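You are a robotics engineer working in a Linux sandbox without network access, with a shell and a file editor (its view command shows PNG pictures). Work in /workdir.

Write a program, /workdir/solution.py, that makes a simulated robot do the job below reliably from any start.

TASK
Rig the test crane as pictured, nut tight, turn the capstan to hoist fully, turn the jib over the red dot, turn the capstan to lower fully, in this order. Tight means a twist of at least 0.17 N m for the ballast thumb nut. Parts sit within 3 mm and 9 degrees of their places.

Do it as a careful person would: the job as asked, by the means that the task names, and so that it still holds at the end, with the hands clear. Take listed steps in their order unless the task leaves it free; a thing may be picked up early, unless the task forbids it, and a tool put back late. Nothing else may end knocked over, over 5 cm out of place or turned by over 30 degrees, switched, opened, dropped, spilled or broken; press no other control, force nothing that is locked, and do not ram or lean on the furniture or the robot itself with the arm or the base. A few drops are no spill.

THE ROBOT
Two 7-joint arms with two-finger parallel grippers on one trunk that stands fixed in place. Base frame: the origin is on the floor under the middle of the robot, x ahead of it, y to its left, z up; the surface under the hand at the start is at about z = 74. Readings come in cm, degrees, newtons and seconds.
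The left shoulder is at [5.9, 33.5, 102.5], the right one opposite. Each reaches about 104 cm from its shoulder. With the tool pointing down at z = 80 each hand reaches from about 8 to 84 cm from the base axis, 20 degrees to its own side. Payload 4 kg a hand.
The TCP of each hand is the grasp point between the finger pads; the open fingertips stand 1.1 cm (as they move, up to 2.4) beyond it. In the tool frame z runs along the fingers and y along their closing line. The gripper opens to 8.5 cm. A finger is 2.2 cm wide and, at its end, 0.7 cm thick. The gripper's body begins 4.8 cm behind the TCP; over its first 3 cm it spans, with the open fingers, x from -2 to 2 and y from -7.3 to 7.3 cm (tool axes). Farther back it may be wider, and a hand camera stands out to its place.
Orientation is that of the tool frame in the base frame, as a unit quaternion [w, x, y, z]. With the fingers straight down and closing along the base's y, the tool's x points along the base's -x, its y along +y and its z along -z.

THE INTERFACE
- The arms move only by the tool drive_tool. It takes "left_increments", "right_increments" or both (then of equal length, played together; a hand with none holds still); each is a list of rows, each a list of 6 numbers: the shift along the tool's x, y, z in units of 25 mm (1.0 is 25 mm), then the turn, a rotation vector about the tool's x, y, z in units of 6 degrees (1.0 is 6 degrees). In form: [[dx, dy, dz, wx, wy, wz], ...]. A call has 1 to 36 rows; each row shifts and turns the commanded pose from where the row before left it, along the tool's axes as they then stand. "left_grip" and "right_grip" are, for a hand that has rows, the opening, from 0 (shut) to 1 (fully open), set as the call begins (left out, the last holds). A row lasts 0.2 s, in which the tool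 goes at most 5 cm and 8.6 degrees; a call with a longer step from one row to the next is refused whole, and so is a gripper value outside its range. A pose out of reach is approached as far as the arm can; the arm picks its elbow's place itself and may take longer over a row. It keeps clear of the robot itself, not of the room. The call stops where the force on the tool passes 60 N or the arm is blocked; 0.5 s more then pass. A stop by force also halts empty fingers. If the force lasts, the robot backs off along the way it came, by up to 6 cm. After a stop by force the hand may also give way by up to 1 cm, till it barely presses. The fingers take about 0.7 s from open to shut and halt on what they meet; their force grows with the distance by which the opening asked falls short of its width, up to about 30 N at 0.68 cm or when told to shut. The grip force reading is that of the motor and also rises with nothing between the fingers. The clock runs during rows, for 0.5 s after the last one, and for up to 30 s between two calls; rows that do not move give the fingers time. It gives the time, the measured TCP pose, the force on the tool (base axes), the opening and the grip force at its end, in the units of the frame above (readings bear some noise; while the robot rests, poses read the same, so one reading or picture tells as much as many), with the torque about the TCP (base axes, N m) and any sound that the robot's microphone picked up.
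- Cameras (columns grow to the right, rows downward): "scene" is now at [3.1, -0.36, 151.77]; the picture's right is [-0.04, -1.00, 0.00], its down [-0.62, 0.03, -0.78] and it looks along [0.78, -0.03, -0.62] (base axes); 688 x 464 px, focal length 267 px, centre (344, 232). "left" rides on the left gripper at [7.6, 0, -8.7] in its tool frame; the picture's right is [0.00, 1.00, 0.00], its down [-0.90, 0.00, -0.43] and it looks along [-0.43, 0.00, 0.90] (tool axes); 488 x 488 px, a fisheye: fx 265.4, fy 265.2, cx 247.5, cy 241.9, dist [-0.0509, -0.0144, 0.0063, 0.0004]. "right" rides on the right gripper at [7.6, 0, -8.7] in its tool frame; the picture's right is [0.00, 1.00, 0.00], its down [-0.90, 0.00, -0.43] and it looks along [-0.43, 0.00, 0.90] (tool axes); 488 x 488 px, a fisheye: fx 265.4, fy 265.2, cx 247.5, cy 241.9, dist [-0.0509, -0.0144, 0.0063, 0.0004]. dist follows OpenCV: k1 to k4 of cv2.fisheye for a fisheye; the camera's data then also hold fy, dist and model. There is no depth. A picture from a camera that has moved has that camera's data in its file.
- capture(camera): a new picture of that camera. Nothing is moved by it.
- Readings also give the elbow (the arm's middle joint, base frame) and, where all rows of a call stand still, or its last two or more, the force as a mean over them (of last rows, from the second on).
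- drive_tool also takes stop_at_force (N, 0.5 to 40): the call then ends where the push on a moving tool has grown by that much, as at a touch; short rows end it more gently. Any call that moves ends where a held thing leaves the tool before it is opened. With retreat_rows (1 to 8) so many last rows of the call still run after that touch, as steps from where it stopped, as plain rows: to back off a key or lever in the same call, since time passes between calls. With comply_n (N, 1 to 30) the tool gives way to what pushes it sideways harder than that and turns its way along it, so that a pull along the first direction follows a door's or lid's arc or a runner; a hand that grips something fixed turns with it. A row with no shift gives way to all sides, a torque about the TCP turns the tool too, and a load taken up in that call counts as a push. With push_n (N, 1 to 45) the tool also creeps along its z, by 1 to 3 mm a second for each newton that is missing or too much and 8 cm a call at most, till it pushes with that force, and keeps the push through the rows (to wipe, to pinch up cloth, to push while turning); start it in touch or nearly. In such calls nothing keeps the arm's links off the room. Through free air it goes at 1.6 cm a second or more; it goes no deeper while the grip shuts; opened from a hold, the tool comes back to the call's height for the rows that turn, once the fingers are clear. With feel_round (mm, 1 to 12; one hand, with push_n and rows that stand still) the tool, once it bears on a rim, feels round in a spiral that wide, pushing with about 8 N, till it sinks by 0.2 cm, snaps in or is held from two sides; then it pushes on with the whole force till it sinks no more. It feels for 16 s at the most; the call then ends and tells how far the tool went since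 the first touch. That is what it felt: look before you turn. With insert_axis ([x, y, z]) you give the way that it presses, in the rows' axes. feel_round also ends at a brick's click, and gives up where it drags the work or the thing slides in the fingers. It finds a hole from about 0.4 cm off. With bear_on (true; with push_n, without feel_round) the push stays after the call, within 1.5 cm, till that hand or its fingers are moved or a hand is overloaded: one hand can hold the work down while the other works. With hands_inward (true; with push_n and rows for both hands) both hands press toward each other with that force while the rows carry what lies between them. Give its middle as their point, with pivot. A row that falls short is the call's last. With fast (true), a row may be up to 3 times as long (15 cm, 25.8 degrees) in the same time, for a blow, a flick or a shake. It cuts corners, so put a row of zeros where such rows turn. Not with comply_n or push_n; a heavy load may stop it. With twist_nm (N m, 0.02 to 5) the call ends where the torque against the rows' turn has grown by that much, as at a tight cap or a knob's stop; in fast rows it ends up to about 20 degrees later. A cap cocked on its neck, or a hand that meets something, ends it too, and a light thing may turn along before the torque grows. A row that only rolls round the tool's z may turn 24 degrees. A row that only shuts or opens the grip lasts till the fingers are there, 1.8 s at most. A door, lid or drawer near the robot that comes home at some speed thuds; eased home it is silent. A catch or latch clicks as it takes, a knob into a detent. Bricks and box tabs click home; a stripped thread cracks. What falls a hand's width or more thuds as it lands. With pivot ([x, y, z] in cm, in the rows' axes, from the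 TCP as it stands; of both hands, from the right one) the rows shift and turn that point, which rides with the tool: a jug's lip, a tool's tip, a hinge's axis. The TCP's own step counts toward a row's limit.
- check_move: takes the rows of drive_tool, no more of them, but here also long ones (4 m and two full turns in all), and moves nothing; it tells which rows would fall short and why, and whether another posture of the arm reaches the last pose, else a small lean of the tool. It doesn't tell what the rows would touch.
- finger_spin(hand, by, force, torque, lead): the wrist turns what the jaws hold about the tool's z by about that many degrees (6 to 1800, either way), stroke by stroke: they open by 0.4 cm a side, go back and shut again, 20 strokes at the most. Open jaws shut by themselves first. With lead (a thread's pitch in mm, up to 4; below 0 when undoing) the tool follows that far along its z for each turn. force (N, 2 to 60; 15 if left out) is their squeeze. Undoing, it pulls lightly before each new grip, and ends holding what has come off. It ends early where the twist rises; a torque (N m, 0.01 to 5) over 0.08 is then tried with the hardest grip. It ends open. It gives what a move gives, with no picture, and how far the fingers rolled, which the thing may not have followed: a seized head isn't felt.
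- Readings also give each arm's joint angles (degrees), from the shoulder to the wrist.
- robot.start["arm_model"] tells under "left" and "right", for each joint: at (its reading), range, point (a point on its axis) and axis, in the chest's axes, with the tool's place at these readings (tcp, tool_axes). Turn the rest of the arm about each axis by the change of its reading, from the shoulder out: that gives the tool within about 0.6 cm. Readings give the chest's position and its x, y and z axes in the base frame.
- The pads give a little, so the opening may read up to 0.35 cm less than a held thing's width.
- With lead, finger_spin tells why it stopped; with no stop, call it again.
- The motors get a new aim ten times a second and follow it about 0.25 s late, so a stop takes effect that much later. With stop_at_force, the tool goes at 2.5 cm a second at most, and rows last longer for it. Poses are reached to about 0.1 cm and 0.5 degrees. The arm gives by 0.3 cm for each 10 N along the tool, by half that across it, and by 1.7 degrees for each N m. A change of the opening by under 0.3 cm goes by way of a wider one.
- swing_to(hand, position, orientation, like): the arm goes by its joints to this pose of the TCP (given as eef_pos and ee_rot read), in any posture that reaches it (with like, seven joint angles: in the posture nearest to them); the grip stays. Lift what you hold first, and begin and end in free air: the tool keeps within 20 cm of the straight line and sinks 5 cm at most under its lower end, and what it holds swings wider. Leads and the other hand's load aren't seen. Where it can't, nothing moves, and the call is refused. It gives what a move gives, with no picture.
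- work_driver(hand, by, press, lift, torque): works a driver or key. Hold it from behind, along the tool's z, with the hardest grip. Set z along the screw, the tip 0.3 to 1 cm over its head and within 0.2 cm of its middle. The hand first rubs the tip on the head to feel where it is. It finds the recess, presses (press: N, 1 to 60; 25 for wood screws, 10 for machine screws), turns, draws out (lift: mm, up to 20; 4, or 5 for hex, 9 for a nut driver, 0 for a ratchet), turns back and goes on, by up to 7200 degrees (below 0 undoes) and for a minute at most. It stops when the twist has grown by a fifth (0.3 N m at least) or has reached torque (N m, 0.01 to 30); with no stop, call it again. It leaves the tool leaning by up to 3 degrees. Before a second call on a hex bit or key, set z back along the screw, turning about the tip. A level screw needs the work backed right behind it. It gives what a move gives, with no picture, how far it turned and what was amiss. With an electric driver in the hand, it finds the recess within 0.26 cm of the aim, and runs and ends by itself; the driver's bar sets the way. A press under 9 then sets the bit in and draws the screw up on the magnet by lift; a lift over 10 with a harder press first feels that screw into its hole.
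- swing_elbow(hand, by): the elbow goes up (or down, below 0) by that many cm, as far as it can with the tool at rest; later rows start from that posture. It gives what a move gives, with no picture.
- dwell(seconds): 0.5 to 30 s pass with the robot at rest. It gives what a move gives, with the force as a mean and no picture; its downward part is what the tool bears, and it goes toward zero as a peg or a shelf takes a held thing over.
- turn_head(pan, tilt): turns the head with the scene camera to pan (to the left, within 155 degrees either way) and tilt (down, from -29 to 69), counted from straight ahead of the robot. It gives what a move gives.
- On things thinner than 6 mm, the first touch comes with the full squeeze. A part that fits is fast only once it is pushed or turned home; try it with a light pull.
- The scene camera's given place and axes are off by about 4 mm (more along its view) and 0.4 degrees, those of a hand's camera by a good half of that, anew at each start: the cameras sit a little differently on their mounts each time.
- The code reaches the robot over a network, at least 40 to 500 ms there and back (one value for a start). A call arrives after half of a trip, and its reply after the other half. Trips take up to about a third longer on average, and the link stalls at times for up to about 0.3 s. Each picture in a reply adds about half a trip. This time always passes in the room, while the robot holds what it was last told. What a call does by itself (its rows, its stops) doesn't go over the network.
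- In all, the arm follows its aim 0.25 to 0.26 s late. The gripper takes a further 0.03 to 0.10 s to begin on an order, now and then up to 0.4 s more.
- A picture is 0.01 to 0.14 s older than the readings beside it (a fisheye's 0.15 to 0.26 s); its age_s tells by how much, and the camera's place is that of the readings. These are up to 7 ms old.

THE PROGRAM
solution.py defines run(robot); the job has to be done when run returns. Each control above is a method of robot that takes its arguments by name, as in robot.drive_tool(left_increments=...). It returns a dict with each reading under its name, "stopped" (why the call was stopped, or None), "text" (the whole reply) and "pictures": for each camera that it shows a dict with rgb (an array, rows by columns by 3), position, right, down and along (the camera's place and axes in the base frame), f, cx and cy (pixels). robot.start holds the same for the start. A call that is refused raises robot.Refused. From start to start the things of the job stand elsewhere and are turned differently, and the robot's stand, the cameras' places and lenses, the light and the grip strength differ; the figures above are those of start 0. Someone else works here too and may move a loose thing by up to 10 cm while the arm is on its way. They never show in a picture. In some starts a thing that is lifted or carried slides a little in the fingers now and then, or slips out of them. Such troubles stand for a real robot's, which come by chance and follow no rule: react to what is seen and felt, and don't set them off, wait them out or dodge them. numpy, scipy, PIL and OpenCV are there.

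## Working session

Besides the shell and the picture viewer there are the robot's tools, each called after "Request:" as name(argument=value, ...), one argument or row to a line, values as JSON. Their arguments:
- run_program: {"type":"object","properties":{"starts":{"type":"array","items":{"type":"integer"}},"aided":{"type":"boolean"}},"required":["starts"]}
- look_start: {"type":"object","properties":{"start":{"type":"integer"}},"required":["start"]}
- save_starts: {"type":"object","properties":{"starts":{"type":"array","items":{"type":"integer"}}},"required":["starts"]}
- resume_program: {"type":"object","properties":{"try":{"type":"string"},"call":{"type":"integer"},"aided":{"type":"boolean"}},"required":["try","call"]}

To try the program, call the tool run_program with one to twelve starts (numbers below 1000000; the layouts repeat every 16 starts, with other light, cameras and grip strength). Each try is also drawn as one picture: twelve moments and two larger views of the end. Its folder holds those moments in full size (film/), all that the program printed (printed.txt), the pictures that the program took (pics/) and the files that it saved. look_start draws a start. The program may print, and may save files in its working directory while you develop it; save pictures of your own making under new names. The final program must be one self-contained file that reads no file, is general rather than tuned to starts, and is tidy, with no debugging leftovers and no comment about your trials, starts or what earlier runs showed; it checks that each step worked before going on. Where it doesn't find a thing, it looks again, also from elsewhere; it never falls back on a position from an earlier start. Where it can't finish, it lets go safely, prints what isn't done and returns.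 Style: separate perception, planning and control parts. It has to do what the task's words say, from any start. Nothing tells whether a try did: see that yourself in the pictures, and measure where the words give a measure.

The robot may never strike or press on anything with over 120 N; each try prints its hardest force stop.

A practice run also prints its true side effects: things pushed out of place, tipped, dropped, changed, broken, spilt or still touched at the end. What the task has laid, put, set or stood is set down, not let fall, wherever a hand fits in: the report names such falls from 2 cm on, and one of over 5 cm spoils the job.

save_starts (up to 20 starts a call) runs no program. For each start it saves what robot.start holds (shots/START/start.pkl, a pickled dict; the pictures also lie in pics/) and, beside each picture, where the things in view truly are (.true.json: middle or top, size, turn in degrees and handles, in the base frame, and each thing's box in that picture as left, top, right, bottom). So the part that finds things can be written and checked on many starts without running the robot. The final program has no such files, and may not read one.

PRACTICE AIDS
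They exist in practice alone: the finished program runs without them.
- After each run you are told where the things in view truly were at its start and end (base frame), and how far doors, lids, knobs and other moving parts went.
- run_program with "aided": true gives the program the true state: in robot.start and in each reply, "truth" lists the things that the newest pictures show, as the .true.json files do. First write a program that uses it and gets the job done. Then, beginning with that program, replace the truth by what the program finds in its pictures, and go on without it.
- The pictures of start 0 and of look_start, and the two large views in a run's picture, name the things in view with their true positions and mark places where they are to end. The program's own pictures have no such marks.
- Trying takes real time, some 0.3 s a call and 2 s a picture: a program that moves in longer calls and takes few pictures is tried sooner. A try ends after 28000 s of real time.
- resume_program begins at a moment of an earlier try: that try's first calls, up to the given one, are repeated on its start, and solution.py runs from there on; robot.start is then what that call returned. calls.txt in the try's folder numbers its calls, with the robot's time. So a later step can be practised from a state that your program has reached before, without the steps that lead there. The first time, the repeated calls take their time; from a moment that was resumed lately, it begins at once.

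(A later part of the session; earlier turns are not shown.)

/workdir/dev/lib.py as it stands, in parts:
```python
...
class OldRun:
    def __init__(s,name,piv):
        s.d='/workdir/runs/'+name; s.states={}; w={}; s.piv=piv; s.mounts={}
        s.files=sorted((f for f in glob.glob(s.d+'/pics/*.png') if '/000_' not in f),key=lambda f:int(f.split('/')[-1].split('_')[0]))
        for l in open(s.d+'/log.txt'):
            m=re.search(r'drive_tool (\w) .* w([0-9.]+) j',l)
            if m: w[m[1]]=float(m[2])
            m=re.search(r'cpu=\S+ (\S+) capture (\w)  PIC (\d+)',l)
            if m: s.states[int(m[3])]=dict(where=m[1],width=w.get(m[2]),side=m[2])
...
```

View /workdir/runs/023_start306/film.png

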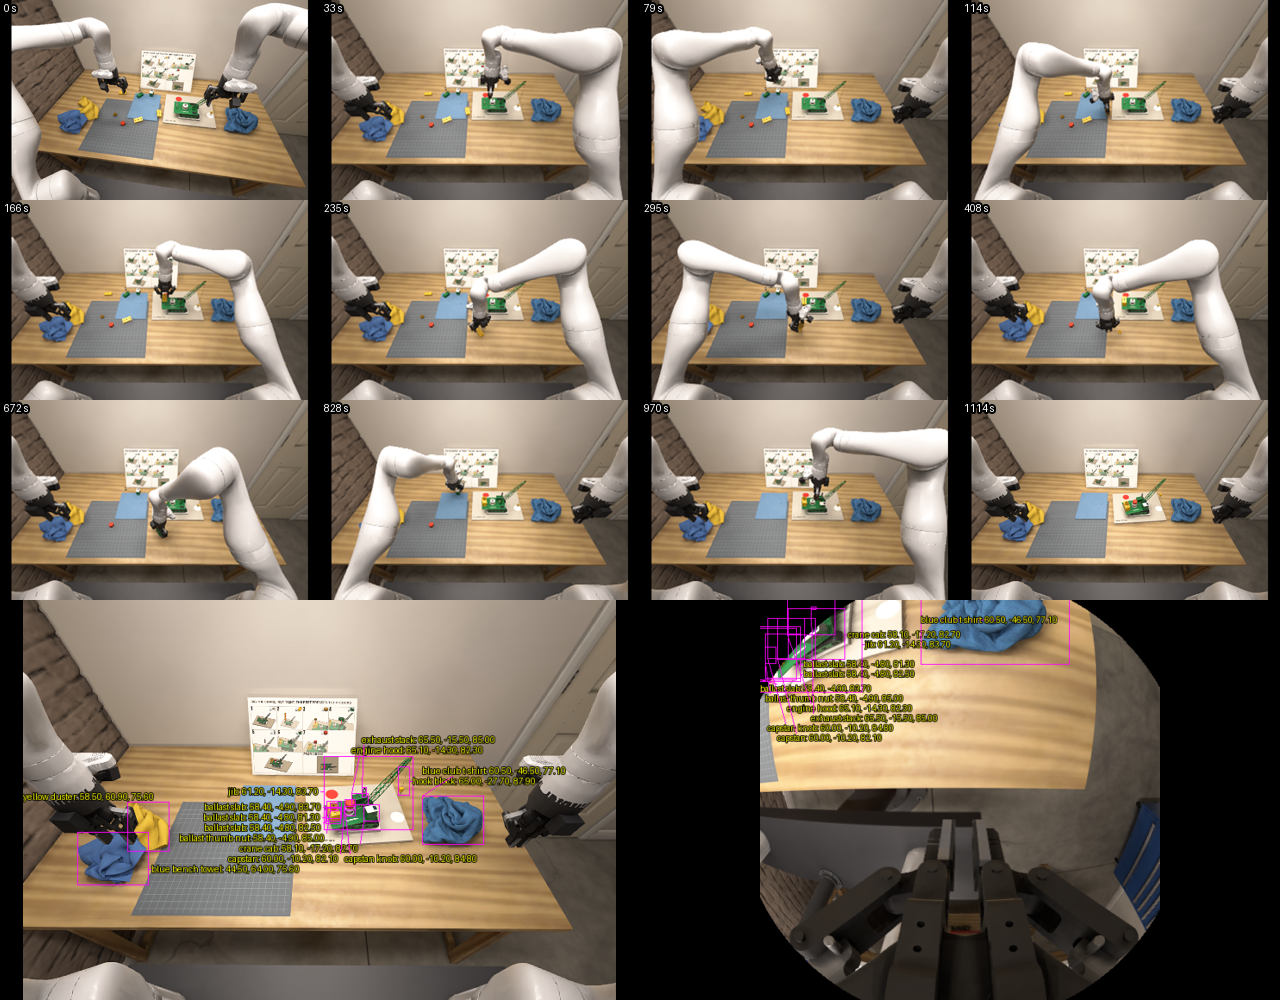

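```bash
cd /workdir && grep -A2 "left the tool" runs/*/log.txt | grep -v "^--" | sed -E 's/ (left|right) joints allow[^|]*//; s/; the commanded.*//; s/ j\[[^]]*\]//; s/cpu=[0-9.]+ //; s/runs\///; s/\/log.txt//' | cut -c1-260 | head -90; echo; grep -h -E "slew>(grip|ease)| slew drive" runs/02[0-3]*/log.txt | sed -E 's/.*(slew[>a-z_]*) .* (F\[.*w[0-9.]+).*/\1 \2/' | paste - - - - | head -24
```

```text
014_start102:128 t=184.0 fit>line_up>views>travel drive_tool r increm=10 -> [54.83, -7.8, 89.52, -0.21, -0.58, 2.86] F[1.3, -2.3, 0.9] M[0.24, 0.11, 0.01] w0.02|stopped in row 7 (right hand): the held thing left the tool
014_start102-##### Setback: the ballast slab slipped out of the right hand.
014_start102-129 t=185.2 empty_hand>withdraw drive_tool r increm=3 -> [54.64, -7.33, 92.4, 0.01, -0.46, 3.32] F[0.4, -0.5, 0.3] M[-0.03, 0.02, 0.0] w0.02
014_start108:282 t=422.4 relay>set_down>go>travel drive_tool l increm=15 -> [59.15, 17.73, 83.17, 3.62, 0.83, -86.68] F[-1.6, -3.2, 1.2] M[0.32, -0.04, -0.01] w0.00|stopped in row 9 (left hand): the held thing left the tool
014_start108-##### Setback: the ballast slab slipped out of the left hand.
014_start108-283 t=423.8 fit>empty_hand>withdraw drive_tool l increm=3 -> [59.42, 18.12, 86.07, 3.62, 0.84, -86.35] F[-0.8, -0.5, 0.9] M[-0.01, 0.03, 0.0] w0.00
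014_start108:435 t=792.0 relay>set_down>go>travel drive_tool l increm=10 -> [38.82, -0.64, 82.67, 8.76, 4.89, -59.72] F[-0.2, -0.2, -0.8] M[-0.02, 0.02, 0.04] w0.00|stopped in row 10 (left hand): the held thing left the tool
014_start108-##### Setback: the engine hood slipped out of the left hand.
014_start108-436 t=793.3 fit>empty_hand>withdraw drive_tool l increm=3 -> [39.04, -1.08, 85.61, 8.7, 4.79, -59.72] F[0.3, -0.1, -0.5] M[0.0, -0.01, -0.03] w0.00
016_start2:154 t=250.3 _line_up>line_up>views>travel drive_tool r increm=21 -> [53.47, -2.53, 87.71, -0.07, 0.25, 85.22] F[0.5, 0.8, -0.5] M[0.01, 0.04, 0.04] w0.00|stopped in row 13 (right hand): the held thing left the tool
016_start2-##### Setback: the engine hood slipped out of the right hand.
016_start2-155 t=251.7 empty_hand>withdraw drive_tool r increm=3 -> [53.43, -2.52, 90.7, 0.01, 0.16, 85.22] F[-0.3, -0.8, -0.5] M[-0.03, 0.01, 0.0] w0.00
016_start6:487 t=612.5 fetch>relay>go>travel drive_tool l increm=13 -> [38.76, -10.94, 84.87, 0.0, -0.0, -121.02] F[0.5, -0.8, 1.4] M[0.04, -0.02, -0.03] w0.02|stopped in row 13 (left hand): the held thing left the tool
016_start6-##### Setback: the capstan knob slipped out of the left hand.
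016_start6-488 t=613.7 fit>empty_hand>withdraw drive_tool l increm=3 -> [38.79, -10.91, 87.84, -0.1, -0.06, -121.02] F[1.2, 0.3, 0.6] M[-0.02, -0.02, 0.02] w0.02
017_start0:793 t=1205.5 fit>line_up>views>travel drive_tool r increm=10 -> [62.23, -13.53, 92.91, 0.34, -0.05, 164.26] F[0.1, 0.5, 0.1] M[-0.03, -0.02, 0.02] w0.00|heard: thud|stopped in row 10 (right hand): the held thing left the tool
017_start0-##### Setback: the cab slipped out of the right hand.
017_start0-##### GAVE UP the cab slipped out of the right hand
017_start6:188 t=254.7 fetch>relay>go>travel drive_tool r increm=12 -> [41.54, -1.98, 83.69, 11.92, 26.91, 154.92] F[0.3, -0.2, 0.0] M[-0.04, 0.0, 0.02] w0.03|stopped in row 8 (right hand): the held thing left the tool
017_start6-##### Setback: the engine hood slipped out of the right hand.
017_start6-189 t=255.9 fit>empty_hand>withdraw drive_tool r increm=3 -> [42.9, -2.74, 86.28, 11.97, 27.0, 154.8] F[0.3, 0.5, 0.4] M[-0.02, 0.0, -0.01] w0.03
017_start6:570 t=790.3 empty_hand>withdraw drive_tool r increm=3 -> [39.26, -20.79, 86.53, -0.25, 0.05, 30.6] F[-0.4, 1.3, -0.1] M[-0.07, -0.03, 0.02] w0.01|stopped in row 3 (right hand): the held thing left the tool
017_start6:##### Setback: the right arm was stopped (stopped in row 3 (right hand): the held thing left the tool
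017_start6-571 t=791.5 empty_hand>withdraw drive_tool r increm=3 -> [39.33, -20.83, 89.61, -0.28, 0.16, 30.49] F[-0.1, 0.5, -0.4] M[0.0, -0.02, -0.01] w0.01
017_start6-572 t=791.5 search>views>way>can_follow check_move r increm=1 every row is in reach
019_start160:206 t=331.6 fetch>relay>go>travel drive_tool l increm=22 -> [50.35, -2.44, 84.5, -4.34, -1.89, 33.13] F[-1.5, -2.8, -0.1] M[0.24, -0.2, 0.0] w0.00|stopped in row 19 (left hand): the held thing left the tool
019_start160-##### Setback: the ballast slab slipped out of the left hand.
019_start160-207 t=333.0 fit>empty_hand>withdraw drive_tool l increm=3 -> [50.5, -1.93, 87.48, -4.27, -2.13, 33.64] F[-0.3, -0.4, 0.0] M[0.05, -0.02, 0.0] w0.00
019_start161:289 t=400.5 relay>set_down>go>travel drive_tool l increm=24 -> [49.78, 8.18, 82.65, -0.08, -0.33, -25.88] F[-1.0, -1.0, -0.2] M[0.09, -0.05, 0.02] w0.03|stopped in row 20 (left hand): the held thing left the tool
019_start161-##### Setback: the thumb nut slipped out of the left hand.
019_start161-290 t=401.8 fit>empty_hand>withdraw drive_tool l increm=3 -> [49.9, 8.31, 85.69, -0.05, -0.22, -25.65] F[0.4, -0.5, -0.1] M[0.03, 0.02, 0.03] w0.03
019_start161:309 t=427.7 relay>set_down>go>travel drive_tool l increm=22 -> [51.73, 10.91, 82.09, 0.07, 0.15, 39.01] F[-0.2, -0.8, 0.5] M[0.07, -0.07, -0.01] w0.02|stopped in row 10 (left hand): the held thing left the tool
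019_start161-##### Setback: the thumb nut slipped out of the left hand.
019_start161-310 t=429.0 fit>empty_hand>withdraw drive_tool l increm=3 -> [51.8, 10.86, 85.06, 0.11, 0.04, 39.26] F[0.5, -0.2, 0.5] M[-0.01, 0.0, 0.04] w0.02
019_start167:195 t=243.9 fit>line_up>views>travel drive_tool r increm=20 -> [55.73, -7.83, 92.47, 0.39, -0.48, 33.61] F[0.2, -0.9, 1.2] M[0.06, 0.09, 0.01] w0.00|heard: thud|stopped in row 16 (right hand): the held thing left the tool
019_start167-##### Setback: the ballast slab slipped out of the right hand.
019_start167-196 t=245.2 empty_hand>withdraw drive_tool r increm=3 -> [55.7, -7.76, 95.53, 0.46, -0.34, 33.83] F[-0.3, -0.4, 0.0] M[-0.02, 0.02, 0.02] w0.00
019_start167:221 t=279.1 relay>set_down>go>travel drive_tool r increm=20 -> [44.23, -0.86, 82.06, 0.21, 0.29, 71.2] F[-0.3, 0.6, 0.5] M[-0.04, -0.03, 0.01] w0.02|stopped in row 19 (right hand): the held thing left the tool
019_start167-##### Setback: the ballast slab slipped out of the right hand.
019_start167-222 t=280.4 fit>empty_hand>withdraw drive_tool r increm=3 -> [44.35, -0.9, 85.04, 0.19, 0.13, 71.2] F[-0.2, 0.8, -0.7] M[-0.03, 0.0, 0.0] w0.02
019_start167:304 t=386.7 fit>line_up>views>travel drive_tool r increm=10 -> [61.25, -11.04, 96.48, 0.23, 0.34, -1.95] F[0.0, 1.0, 0.6] M[0.01, 0.03, 0.01] w0.00|heard: thud|stopped in row 10 (right hand): the held thing left the tool
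019_start167-##### Setback: the ballast slab slipped out of the right hand.
019_start167-305 t=388.0 empty_hand>withdraw drive_tool r increm=3 -> [61.1, -10.96, 99.44, 0.23, 0.23, -1.95] F[-0.1, 0.4, 0.5] M[-0.02, -0.02, 0.0] w0.00
019_start167:536 t=713.6 relay>set_down>go>travel drive_tool r increm=10 -> [44.29, 7.26, 82.02, 43.37, 25.07, 119.85] F[-0.1, -0.4, 0.2] M[0.01, -0.03, -0.02] w0.02|stopped in row 10 (right hand): the held thing left the tool
019_start167-##### Setback: the thumb nut slipped out of the right hand.
019_start167-537 t=714.9 fit>empty_hand>withdraw drive_tool r increm=3 -> [45.53, 5.35, 84.0, 43.37, 25.07, 119.85] F[0.4, -0.5, 0.1] M[0.01, 0.01, 0.0] w0.02
019_start167:940 t=1408.7 fit>empty_hand>withdraw drive_tool l increm=3 -> [43.43, -2.19, 79.47, 29.82, 0.07, -89.75] F[-0.3, 0.0, 1.5] M[0.0, 0.02, 0.03] w0.02|stopped in row 3 (left hand): the held thing left the tool
019_start167:##### Setback: the left arm was stopped (stopped in row 3 (left hand): the held thing left the tool
019_start167-941 t=1410.0 fit>empty_hand>withdraw drive_tool l increm=3 -> [43.32, -3.59, 82.02, 29.92, 0.13, -89.83] F[0.4, 0.1, -0.6] M[0.0, 0.05, 0.02] w0.02
019_start167-942 t=1410.0 park>go>way>can_follow check_move l increm=3 every row is in reach
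019_start171:192 t=289.9 fit>line_up>views>travel drive_tool r increm=14 -> [58.42, -23.78, 93.77, -0.12, -0.23, -1.95] F[0.1, -1.9, -0.1] M[0.16, -0.05, -0.01] w0.00|heard: thud|stopped in row 13 (right hand): the held thing left the tool
019_start171-##### Setback: the ballast slab slipped out of the right hand.
019_start171-193 t=291.4 empty_hand>withdraw drive_tool r increm=3 -> [58.23, -23.67, 96.68, -0.01, -0.34, -2.06] F[0.8, -0.4, 0.8] M[0.04, -0.01, -0.02] w0.00
019_start171:221 t=328.4 fit>line_up>go>travel drive_tool r increm=4 -> [62.51, -18.42, 90.72, -0.11, -0.0, 0.34] F[-0.3, -0.2, 0.1] M[-0.04, 0.0, -0.02] w0.00|stopped in row 4 (right hand): the held thing left the tool
019_start171-##### Setback: the ballast slab slipped out of the right hand.
019_start171-222 t=329.8 empty_hand>withdraw drive_tool r increm=3 -> [62.46, -18.47, 93.85, -0.11, -0.11, 0.34] F[-0.1, -0.2, -0.7] M[0.0, 0.0, 0.01] w0.00
019_start172:382 t=650.0 fit>line_up>views>travel drive_tool r increm=21 -> [54.29, -5.02, 90.39, -0.09, 0.33, 28.82] F[0.0, -1.4, -0.5] M[0.07, 0.0, -0.03] w0.00|heard: thud|stopped in row 17 (right hand): the held thing left the tool
019_start172-##### Setback: the engine hood slipped out of the right hand.
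019_start172-383 t=651.2 empty_hand>withdraw drive_tool r increm=3 -> [54.19, -4.95, 93.33, 0.05, 0.25, 28.96] F[-0.1, 0.6, 0.8] M[-0.02, 0.0, 0.02] w0.00
019_start173:91 t=158.7 relay>set_down>go>travel drive_tool l increm=12 -> [42.72, 10.36, 82.74, 8.29, 5.88, -55.55] F[-0.4, 0.2, 1.3] M[0.03, -0.05, -0.02] w0.00|stopped in row 10 (left hand): the held thing left the tool
019_start173-##### Setback: the ballast slab slipped out of the left hand.
019_start173-92 t=160.2 fit>empty_hand>withdraw drive_tool l increm=3 -> [43.08, 10.32, 85.6, 8.17, 5.96, -55.29] F[0.3, -0.2, -0.2] M[0.0, 0.0, 0.0] w0.00
019_start173:176 t=303.0 relay>set_down>go>travel drive_tool l increm=20 -> [73.13, 24.41, 83.27, -3.73, -6.84, -23.0] F[-0.2, -1.0, -0.3] M[0.12, 0.02, 0.02] w0.00|stopped in row 7 (left hand): the held thing left the tool
019_start173-##### Setback: the ballast slab slipped out of the left hand.
019_start173-177 t=304.5 fit>empty_hand>withdraw drive_tool l increm=3 -> [72.89, 24.77, 86.18, -3.61, -6.87, -22.89] F[0.6, 0.0, -0.1] M[0.01, 0.0, 0.0] w0.00
019_start174:350 t=647.7 fit>empty_hand>withdraw drive_tool l increm=3 -> [43.7, -0.72, 84.01, 8.53, 5.14, -59.97] F[0.1, -0.7, 1.5] M[-0.02, -0.04, 0.04] w0.00|stopped in row 2 (left hand): the held thing left the tool
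019_start174:##### Setback: the left arm was stopped (stopped in row 2 (left hand): the held thing left the tool
019_start174-351 t=649.0 fit>empty_hand>withdraw drive_tool l increm=3 -> [43.92, -1.17, 87.06, 8.43, 5.2, -59.97] F[0.3, -0.2, -0.9] M[-0.01, -0.02, 0.0] w0.00
019_start174-352 t=649.0 park>go>way>can_follow check_move l increm=3 every row is in reach
019_start174:416 t=739.2 relay>set_down>go>travel drive_tool l increm=10 -> [44.01, 0.17, 82.96, -17.25, 10.25, -119.89] F[-0.4, 0.1, 0.0] M[0.03, 0.01, 0.0] w0.01|stopped in row 10 (left hand): the held thing left the tool
019_start174-##### Setback: the exhaust stack slipped out of the left hand.
019_start174-417 t=740.5 fit>empty_hand>withdraw drive_tool l increm=3 -> [44.48, 0.99, 85.85, -17.19, 10.15, -119.89] F[1.7, 0.0, 0.2] M[0.05, -0.01, 0.01] w0.01
020_start173:95 t=146.0 relay>set_down>go>travel drive_tool l increm=12 -> [42.29, 19.79, 82.86, 8.04, 6.04, -51.9] F[0.3, -0.1, 0.1] M[0.05, -0.03, -0.03] w0.02|stopped in row 8 (left hand): the held thing left the tool
020_start173-##### Setback: the ballast slab slipped out of the left hand.
020_start173-96 t=147.5 fit>fetch>empty_hand>withdraw drive_tool l increm=3 -> [42.67, 19.69, 85.84, 8.03, 6.06, -51.64] F[-0.1, 0.5, 0.0] M[0.0, -0.01, -0.04] w0.02
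020_start173:124 t=180.2 relay>set_down>go>travel drive_tool l increm=12 -> [42.49, 17.64, 82.93, 7.73, 6.28, -52.82] F[-0.9, -1.8, 0.8] M[0.2, -0.12, -0.04] w0.00|stopped in row 8 (left hand): the held thing left the tool
020_start173-##### Setback: the ballast slab slipped out of the left hand.
020_start173-125 t=181.8 fit>fetch>empty_hand>withdraw drive_tool l increm=3 -> [42.93, 17.62, 85.84, 7.87, 6.36, -52.46] F[-0.2, 0.0, -1.0] M[0.01, -0.01, 0.0] w0.00
020_start173:299 t=459.9 fit>line_up>views>travel drive_tool r increm=16 -> [49.15, -3.96, 87.1, 0.4, -0.69, 60.26] F[1.4, -0.4, 0.6] M[0.11, 0.13, 0.01] w0.01|stopped in row 9 (right hand): the held thing left the tool
020_start173-##### Setback: the ballast slab slipped out of the right hand.
020_start173-300 t=461.5 empty_hand>withdraw drive_tool r increm=3 -> [48.88, -3.83, 90.04, 0.49, -0.38, 60.57] F[-1.0, -0.4, -0.3] M[0.02, 0.02, 0.02] w0.01
020_start173:487 t=910.5 fit>line_up>views>travel drive_tool r increm=14 -> [60.11, -7.73, 93.96, -0.2, -0.16, 26.96] F[1.2, -1.0, 2.4] M[0.13, 0.05, -0.01] w0.00|heard: thud|stopped in row 13 (right hand): the held thing left the tool
020_start173-##### Setback: the exhaust stack slipped out of the right hand.
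020_start173-488 t=912.1 empty_hand>withdraw drive_tool r increm=3 -> [59.99, -7.71, 96.95, 0.03, -0.11, 27.29] F[-0.1, 1.1, -0.4] M[0.05, 0.0, -0.02] w0.00
022_start204:124 t=153.7 fit>line_up>views>travel drive_tool r increm=12 -> [44.25, -3.76, 87.24, 0.23, -0.28, 41.22] F[2.0, -0.5, 0.4] M[0.09, 0.06, -0.01] w0.00|stopped in row 7 (right hand): the held thing left the tool
022_start204-##### Setback: the ballast slab slipped out of the right hand.
022_start204-125 t=154.8 empty_hand>withdraw drive_tool r increm=3 -> [43.96, -3.56, 90.14, 0.34, -0.24, 41.58] F[-0.9, -0.9, -0.7] M[-0.03, -0.01, 0.0] w0.00
022_start204:339 t=403.9 fit>line_up>views>travel drive_tool r increm=23 -> [41.89, -1.78, 86.78, -0.03, -0.23, -17.14] F[1.0, -1.2, 0.2] M[0.09, 0.06, -0.01] w0.00|stopped in row 10 (right hand): the held thing left the tool
022_start204-##### Setback: the thumb nut slipped out of the right hand.
022_start204-340 t=405.1 empty_hand>withdraw drive_tool r increm=3 -> [41.81, -1.61, 89.78, -0.02, -0.11, -17.25] F[0.1, 0.3, 0.4] M[0.01, -0.04, 0.04] w0.00

slew>grip>set_fingers F[-0.8, 0.0, -0.8] M[0.11, -0.65, -0.06] w5.87	slew>ease F[0.0, -0.4, 1.2] M[-0.12, 0.29, 0.04] w5.87	slew F[-3.1, -0.5, -0.8] M[-0.26, 0.09, 0.04] w5.87	slew F[-0.4, -0.6, 0.6] M[-0.3, 0.05, 0.0] w5.87
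slew>grip>set_fingers F[0.5, -1.0, 1.5] M[-0.04, 0.4, -0.03] w5.79	slew>ease F[-0.8, 0.2, 0.8] M[0.0, -0.13, -0.04] w5.79	slew F[2.4, -0.9, 0.1] M[-0.2, -0.02, -0.2] w5.79	slew F[4.0, -1.5, -0.4] M[-0.11, -0.08, -0.32] w5.79
slew>grip>set_fingers F[0.5, 1.5, 1.0] M[-0.08, 0.5, 0.02] w5.89	slew>ease F[-1.5, 0.9, 2.1] M[-0.02, 0.19, -0.12] w5.89	slew F[-5.0, 0.0, 0.5] M[0.2, 0.29, 0.17] w5.89	slew F[-4.5, 2.3, -0.8] M[0.09, 0.16, 0.31] w5.89
slew>grip>set_fingers F[-0.7, -1.1, -2.0] M[0.05, -0.53, -0.09] w5.84	slew>ease F[-2.0, -0.4, 2.4] M[-0.08, 0.07, -0.02] w5.84	slew F[1.0, -0.1, 2.4] M[-0.04, 0.03, -0.11] w5.84	slew F[2.5, -0.5, 3.1] M[0.14, 0.08, -0.1] w5.84
slew>grip>set_fingers F[-1.2, -2.6, 2.2] M[-0.08, 0.27, -0.06] w5.83	slew>ease F[1.3, -1.3, -0.2] M[-0.12, 0.65, 0.11] w5.83	slew F[-1.0, -3.6, -0.1] M[0.06, -0.02, -0.31] w5.83	slew F[-1.3, -3.5, 0.3] M[0.08, 0.01, -0.26] w5.83
slew>grip>set_fingers F[-2.6, 0.1, 0.1] M[-0.01, -0.91, -0.09] w5.79	slew>ease F[-2.0, -0.5, 1.2] M[-0.02, -0.68, -0.11] w5.79	slew F[3.4, 1.3, -0.6] M[-0.33, 0.02, -0.02] w5.79	slew F[4.4, 1.8, 0.0] M[-0.04, 0.12, -0.01] w5.79
slew>grip>set_fingers F[1.6, -0.7, 0.8] M[-0.07, 0.91, 0.04] w5.89	slew>ease F[1.2, -1.2, 1.7] M[-0.06, 0.9, 0.08] w5.89	slew F[-4.4, -1.7, -4.5] M[-0.12, 0.16, -0.12] w5.89	slew F[-2.3, -3.4, -4.9] M[0.06, 0.23, -0.14] w5.89
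slew>grip>set_fingers F[0.7, -0.2, 1.0] M[-0.08, 0.05, 0.05] w5.85	slew>ease F[1.0, -0.3, 0.4] M[-0.03, 0.26, 0.11] w5.85	slew F[1.9, -0.2, -0.4] M[0.08, -0.03, -0.13] w5.85	slew F[2.7, 1.3, -2.0] M[-0.01, -0.15, -0.02] w5.85
slew>grip>set_fingers F[1.1, 0.4, 1.2] M[-0.07, 0.58, 0.1] w5.82	slew>ease F[0.8, 1.3, -0.7] M[0.09, 0.25, 0.1] w5.82	slew F[4.6, 1.2, -1.4] M[0.01, 0.04, -0.02] w5.81	slew F[3.5, 0.5, -3.0] M[-0.06, 0.06, -0.08] w5.81
slew>grip>set_fingers F[0.8, 0.4, 0.7] M[0.06, 0.27, 0.08] w5.81	slew>ease F[-0.9, -0.1, 0.4] M[-0.04, -0.52, -0.03] w5.81	slew F[-3.2, -2.5, 0.5] M[0.13, 0.0, -0.14] w5.81	slew F[-2.6, -2.6, 1.0] M[-0.21, -0.01, 0.01] w5.81
slew>grip>set_fingers F[1.6, -0.4, 4.8] M[-0.03, 0.8, 0.08] w5.86	slew>ease F[1.2, -0.4, 3.3] M[-0.09, 0.83, 0.12] w5.86	slew F[1.4, 1.2, -3.5] M[0.14, 0.03, 0.06] w5.86	slew F[0.1, 1.3, -1.3] M[-0.01, 0.04, 0.07] w5.86
slew>grip>set_fingers F[0.2, 0.3, 1.0] M[0.09, -0.27, -0.05] w5.80	slew>ease F[0.9, 0.0, 1.8] M[-0.13, 0.89, -0.01] w5.80	slew F[-0.4, -0.8, -0.6] M[0.02, -0.09, -0.1] w5.80	slew F[1.0, 0.2, -0.4] M[-0.14, 0.07, 0.01] w5.80
slew>grip>set_fingers F[1.1, 1.1, -0.3] M[-0.07, 0.56, 0.16] w5.80	slew>ease F[-0.7, -0.5, 0.2] M[0.05, -0.33, -0.05] w5.80	slew F[-2.0, -1.1, 0.6] M[-0.4, -0.16, -0.06] w5.80	slew F[-1.7, 0.2, 0.1] M[0.25, 0.17, -0.05] w5.80
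slew>grip>set_fingers F[0.6, -0.3, -1.0] M[0.07, -0.2, 0.02] w5.90	slew>ease F[-0.6, -0.4, 3.0] M[-0.01, -0.21, -0.08] w5.90	slew F[0.8, -1.2, 2.4] M[-0.02, -0.03, -0.21] w5.90	slew F[1.7, -1.2, 3.4] M[-0.04, 0.07, -0.11] w5.90
slew>grip>set_fingers F[0.1, -0.2, 0.4] M[0.04, -0.48, -0.01] w5.82	slew>ease F[-0.1, 0.5, 0.6] M[-0.03, 0.22, 0.1] w5.82	slew F[4.3, 0.3, 0.2] M[0.23, 0.1, -0.08] w5.82	slew F[6.4, 0.3, -0.3] M[0.24, 0.09, -0.17] w5.82
slew>grip>set_fingers F[-0.1, 0.5, 2.7] M[-0.04, 0.58, 0.0] w5.78	slew>ease F[0.9, -0.1, 0.7] M[-0.04, 0.43, 0.12] w5.78	slew F[0.9, -1.1, -2.4] M[0.17, 0.06, -0.08] w5.78	slew F[-0.3, -0.1, -1.7] M[-0.08, -0.08, 0.04] w5.78
slew>grip>set_fingers F[1.7, 0.6, 3.3] M[-0.04, 0.8, 0.09] w5.82	slew>ease F[-1.5, -0.7, -0.8] M[0.08, -0.95, -0.06] w5.82	slew F[0.0, -3.6, -4.1] M[0.35, -0.05, -0.33] w5.82	slew F[-0.7, -2.3, -5.0] M[0.28, -0.01, -0.22] w5.82
slew>grip>set_fingers F[0.5, 0.1, 0.5] M[-0.02, 0.28, 0.05] w5.81	slew>ease F[-0.2, 0.5, 0.1] M[0.02, -0.65, -0.05] w5.81	slew F[-1.6, -0.8, 1.4] M[-0.07, 0.34, -0.09] w5.79	slew>grip>set_fingers F[0.1, -2.9, 0.4] M[-0.01, -0.39, -0.07] w5.83
slew>ease F[0.8, -2.4, 1.2] M[-0.07, 0.63, 0.04] w5.83	slew F[-0.2, 1.5, -3.1] M[0.31, 0.14, 0.01] w5.83	slew F[1.3, 1.4, -6.6] M[-0.32, -0.19, -0.02] w5.83	
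```

```bash
cd /workdir && sed -n '625,690p' runs/023_start296/log.txt | sed -E 's/ (left|right) joints allow[^|]*//; s/cpu=[0-9.]+ //' | cut -c1-250
```

```text
   * engage True
511 t=777.5 fit>release>set_fingers drive_tool r increm=1 grip=0.24 -> [61.21, -15.67, 86.53, -0.23, -0.34, 0.23] F[-0.9, -0.1, 0.5] M[-0.01, 0.02, 0.02] w2.05 j[17, 45, 0, 72, 0, 62, -17]
512 t=778.9 fit>withdraw drive_tool r increm=4 -> [61.15, -15.67, 90.73, -0.23, -0.34, 0.23] F[0.5, 0.5, 0.5] M[0.01, 0.01, 0.02] w2.05 j[17, 42, 0, 69, 0, 67, -17]
513 t=778.9 gap_on_peg>views>way>can_follow check_move r increm=3 every row is in reach
514 t=780.7 fit>gap_on_peg>views>travel drive_tool r increm=6 grip=0.12 -> [60.8, -8.68, 96.58, 0.15, 0.33, -11.93] F[0.2, -1.1, -0.2] M[0.02, 0.0, 0.01] w1.04 j[25, 43, 3, 55, -2, 80, -34]
515 t=781.7 fit>gap_on_peg>views>travel drive_tool r increm=2 -> [60.92, -8.76, 93.62, 0.11, -0.01, -12.4] F[0.0, 0.6, -0.7] M[-0.02, 0.0, -0.02] w1.04 j[25, 44, 3, 59, -2, 75, -34]
516 t=781.7 gap_on_peg>views>_look>look capture r  PIC 86
517 t=781.7 gap_on_peg>views>way>can_follow check_move r increm=3 every row is in reach
518 t=785.1 fit>gap_on_peg>views>travel drive_tool r increm=13 grip=0.12 -> [55.16, -12.46, 93.81, 0.07, -0.09, -102.09] F[0.4, 0.2, -0.5] M[0.01, -0.03, -0.01] w1.04 j[36, 36, 24, 78, -15, 68, -112]
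519 t=785.1 gap_on_peg>views>_look>look capture r  PIC 87
   * refind crane [57.51, -12.5, 80.67] yaw -90.3 tilt 0.0 ERR [0.01, 0.0, -0.03] tyaw 0.0 ttilt None score 580.9 col 0.97 rim 0.68 shown 0.73
   * fit_on_peg exhaust stack [61.36, -15.71, 84.93] yaw -90.5 tilt 0.3 ERR [0.06, -0.01, -0.07] tyaw 51.0 ttilt 0 score 2.4 col 1.47 rim 0.59 shown 1.00
   * gap_on_peg 0.0
##### Now fitting the cab.
520 t=785.1 inspect>views>way>can_follow check_move r increm=2 every row is in reach
521 t=787.8 advance>inspect>views>travel drive_tool r increm=8 grip=0.12 -> [39.06, 9.66, 84.58, -0.28, 0.2, -72.75] F[0.1, -0.3, -0.9] M[0.03, -0.01, 0.01] w1.04 j[60, 42, 15, 83, -12, 56, -115]
522 t=788.7 advance>inspect>views>travel drive_tool r increm=2 -> [38.83, 9.6, 84.61, -0.2, -0.28, -72.75] F[-0.3, -0.4, 0.3] M[-0.02, -0.01, 0.0] w1.04 j[61, 42, 15, 83, -12, 55, -115]
523 t=788.7 inspect>views>_look>look capture r  PIC 88
524 t=788.7 inspect>views>way>can_follow check_move r increm=1 every row is in reach
525 t=790.6 advance>inspect>views>travel drive_tool r increm=5 grip=0.12 -> [51.69, 13.88, 84.49, 0.04, 0.25, -72.75] F[0.6, 0.0, -0.3] M[-0.01, -0.02, -0.04] w1.04 j[51, 57, 15, 50, -13, 73, -111]
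526 t=791.6 advance>inspect>views>travel drive_tool r increm=2 -> [51.66, 13.6, 84.6, 0.12, -0.23, -72.75] F[0.4, 0.0, -0.3] M[0.01, -0.03, 0.01] w1.04 j[51, 57, 15, 51, -13, 72, -111]
527 t=791.6 inspect>views>_look>look capture r  PIC 89
   * recognise cab [45.93, 9.7, 75.35] yaw 116.2 tilt 89.9 ERR [0.03, 0.0, 0.05] tyaw 116.0 ttilt 89 score 49.0 col 0.87 rim 0.65 shown 1.00
528 t=791.6 relay>pick>way>can_follow check_move r increm=23 every row is in reach
529 t=800.8 advance>relay>pick>travel drive_tool r increm=36 grip=0.71 -> [43.75, 8.45, 83.02, 15.9, -31.6, -187.46] F[0.2, -0.4, 0.7] M[0.08, 0.05, 0.0] w6.00 j[60, 36, 4, 115, 104, 14, 14]
530 t=802.6 advance>relay>pick>travel drive_tool r increm=6 grip=0.71 -> [42.6, 7.82, 82.77, 17.75, -35.73, 206.06] F[0.1, -0.2, -0.3] M[-0.06, 0.0, 0.01] w6.00 j[61, 37, 3, 121, 124, 22, 25]
531 t=803.5 advance>relay>pick>travel drive_tool r increm=2 -> [42.61, 8.08, 79.92, 17.86, -35.7, 206.06] F[0.3, -0.1, 0.5] M[-0.02, -0.01, 0.01] w6.00 j[59, 42, 0, 121, 129, 27, 20]
532 t=803.5 relay>pick>_look>look capture r  PIC 90
   * judge cab [45.88, 9.75, 75.36] yaw 116.5 tilt 89.8 ERR [-0.02, 0.05, 0.06] tyaw 116.0 ttilt 89 score 16.3 col 0.56 rim 0.70 shown 1.00
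533 t=804.7 advance>relay>pick>settle drive_tool r increm=2 -> [43.12, 8.35, 78.99, 17.35, -36.17, 206.33] F[0.4, -0.5, -0.8] M[-0.01, -0.02, 0.05] w6.00 j[59, 43, 0, 119, 129, 28, 20]
534 t=806.8 advance>relay>pick>feel drive_tool r increm=8 stop_a=4.0 -> [44.88, 9.09, 76.74, 17.76, -35.71, 206.45] F[-0.4, 0.3, 0.6] M[0.01, 0.02, 0.02] w6.00 j[56, 47, -1, 117, 134, 28, 17]
535 t=808.5 relay>pick>grip>set_fingers drive_tool r increm=1 grip=0.0 -> [44.91, 9.07, 76.75, 17.76, -35.71, 206.45] F[0.7, 0.2, 0.6] M[-0.02, 0.0, 0.0] w3.83 j[56, 47, -1, 117, 134, 28, 18]
536 t=808.5 relay>go>way>can_follow check_move r increm=6 every row is in reach
537 t=814.3 advance>relay>go>travel drive_tool r increm=25 -> [37.73, 0.71, 84.88, 0.12, 0.23, 72.91] F[-0.3, 0.6, 0.2] M[-0.02, -0.01, 0.0] w3.83 j[88, 54, 74, 101, 123, -71, -104]
538 t=814.3 set_down>go>way>can_follow check_move r increm=6 right hand would fall short: row 3, 4, 5, 6 (row 3: joint 6, 7 at its end (1 is at the shoulder); short by 0.1 cm and 7.0 degrees; another posture of the arm reaches the last pose)
539 t=814.3 set_down>go>way>can_follow check_move r increm=7 right hand would fall short: row 4, 5, 6, 7 (row 4: joint 6, 7 at its end (1 is at the shoulder); short by 0.1 cm and 6.0 degrees; another posture of the arm reaches the last pose)
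540 t=814.3 set_down>go>way>can_follow check_move r increm=7 right hand would fall short: row 3, 4, 5, 6, 7 (row 3: joint 6, 7 at its end (1 is at the shoulder); short by 0.1 cm and 12.0 degrees; another posture of the arm reaches the last pose)
541 t=814.3 set_down>go>way>can_follow check_move r increm=7 right hand would fall short: row 2, 3, 4, 5, 6, 7 (row 2: the arm would meet the robot's body; short by 1.0 cm and 7.0 degrees; another posture of the arm reaches the last pose)
542 t=814.3 set_down>go>way>can_follow check_move r increm=7 right hand would fall short: row 3, 4, 5, 6, 7 (row 3: joint 6, 7 at its end (1 is at the shoulder); short by 3.7 cm and 25.0 degrees; another posture of the arm reaches the last pose)
543 t=814.3 set_down>go>way>can_follow check_move r increm=7 right hand would fall short: row 5, 6, 7 (row 5: joint 6, 7 at its end (1 is at the shoulder); short by 3.5 cm and 24.0 degrees; another posture of the arm reaches the last pose)
544 t=814.3 set_down>go>way>can_follow check_move r increm=8 right hand would fall short: row 5, 6, 7, 8 (row 5: joint 6, 7 at its end (1 is at the shoulder); short by 3.7 cm and 26.0 degrees; another posture of the arm reaches the last pose)
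##### Setback: the right hand has no free way to its aim.
545 t=817.0 fit>fetch>empty_hand>feel drive_tool r increm=7 stop_a=5.0 -> [37.82, 0.83, 86.16, 0.18, 0.14, 73.01] F[0.1, -0.5, -0.5] M[-0.02, 0.0, -0.01] w3.83 j[88, 53, 75, 99, 125, -72, -105]
546 t=817.0 fetch>empty_hand>way>can_follow check_move r increm=5 every row is in reach
547 t=817.0 set_down>go>way>can_follow check_move r increm=4 every row is in reach
548 t=820.1 empty_hand>set_down>go>travel drive_tool r increm=12 -> [39.18, 7.25, 82.72, 43.17, 25.04, 119.91] F[-0.3, -0.7, 0.2] M[-0.01, -0.03, 0.0] w3.83 j[48, 56, 41, 98, 98, -87, -28]
549 t=821.1 empty_hand>set_down>go>travel drive_tool r increm=2 -> [39.22, 7.37, 79.69, 43.26, 24.87, 120.09] F[0.4, 0.0, -1.6] M[-0.01, 0.01, -0.01] w3.83 j[48, 60, 40, 98, 95, -86, -25]
550 t=824.7 fetch>empty_hand>set_down>feel drive_tool r increm=20 stop_a=3.0 -> [39.3, 7.38, 77.24, 43.16, 24.99, 120.2] F[-0.1, -0.5, 0.5] M[0.01, 0.04, -0.03] w3.83 j[47, 63, 38, 97, 94, -85, -24]|stopped in row 15 (right hand): TOUCH
551 t=825.6 empty_hand>set_down>release>set_fingers drive_tool r increm=1 grip=0.63 -> [39.29, 7.38, 77.23, 43.16, 24.99, 120.2] F[0.3, -0.9, -0.2] M[0.03, 0.02, 0.0] w5.33 j[47, 63, 38, 97, 94, -85, -24]
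552 t=827.0 fetch>empty_hand>set_down>withdraw drive_tool r increm=4 -> [41.04, 4.3, 80.28, 43.26, 24.87, 120.09] F[-0.3, -0.6, -0.5] M[0.03, 0.03, -0.06] w5.33 j[44, 60, 40, 97, 99, -88, -24]
553 t=827.0 park>go>way>can_follow check_move r increm=5 every row is in reach
554 t=832.2 views>park>go>travel drive_tool r increm=23 -> [33.89, -41.93, 103.88, 0.11, 0.11, 0.23] F[-0.3, 0.3, 0.0] M[-0.01, 0.04, 0.01] w5.33 j[54, 36, 117, 110, 147, -89, -111]
555 t=850.7 views>park>reset_posture>swing swing_to r positi=[34.0, -42.0, 104.0] -> [34.0, -41.97, 104.02, -0.11, -0.23, 0.11] F[-0.3, 0.4, 0.1] M[0.02, 0.02, -0.03] w5.33 j[-53, 0, -35, 107, 0, 71, 18] 
556 t=850.7 inspect>views>way>can_follow check_move r increm=3 every row is in reach
557 t=854.0 advance>inspect>views>travel drive_tool r increm=12 grip=0.12 -> [35.41, 2.1, 85.39, 0.24, 0.1, -7.68] F[-0.8, 0.0, 0.3] M[0.02, -0.04, -0.02] w0.97 j[25, 38, -37, 99, 29, 51, -83]
558 t=855.0 advance>inspect>views>travel drive_tool r increm=2 -> [35.83, 2.16, 85.3, 0.24, 0.1, -7.57] F[0.8, 0.4, 0.5] M[0.0, 0.03, 0.01] w0.97 j[25, 39, -37, 98, 29, 51, -82]
559 t=855.0 inspect>views>_look>look capture r  PIC 91
560 t=855.0 inspect>views>way>can_follow check_move r increm=1 every row is in reach
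561 t=856.5 advance>inspect>views>travel drive_tool r increm=4 grip=0.12 -> [37.64, 15.71, 85.25, -0.33, 0.25, -8.15] F[-1.2, 0.2, 0.9] M[-0.01, 0.02, 0.0] w0.97 j[40, 51, -34, 70, 29, 66, -84]
562 t=857.5 advance>inspect>views>travel drive_tool r increm=2 -> [37.63, 15.51, 85.38, -0.25, -0.33, -7.68] F[0.4, 0.6, 0.2] M[0.03, 0.01, -0.01] w0.97 j[40, 51, -34, 71, 29, 65, -84]
563 t=857.5 inspect>views>_look>look capture r  PIC 92
   * recognise cab [38.62, 8.58, 76.0] yaw 29.8 tilt 0.1 ERR [0.02, -0.02, -0.0] tyaw 30.0 ttilt 0 score 42.4 col 0.76 rim 0.77 shown 1.00
564 t=857.5 take>pick>way>can_follow check_move r increm=4 every row is in reach
565 t=860.4 advance>take>pick>travel drive_tool r increm=8 grip=0.71 -> [38.73, 8.38, 83.16, 0.21, 0.14, -60.16] F[-0.1, 0.0, -1.7] M[0.02, 0.02, 0.02] w6.03 j[38, 44, -22, 86, 18, 53, -126]
566 t=861.4 advance>take>pick>travel drive_tool r increm=2 -> [38.63, 8.71, 81.69, 0.16, 0.04, -60.1] F[-0.3, 0.6, -0.2] M[0.01, 0.01, -0.02] w6.03 j[38, 46, -22, 86, 20, 51, -127]
567 t=861.4 take>pick>_look>look capture r  PIC 93
```

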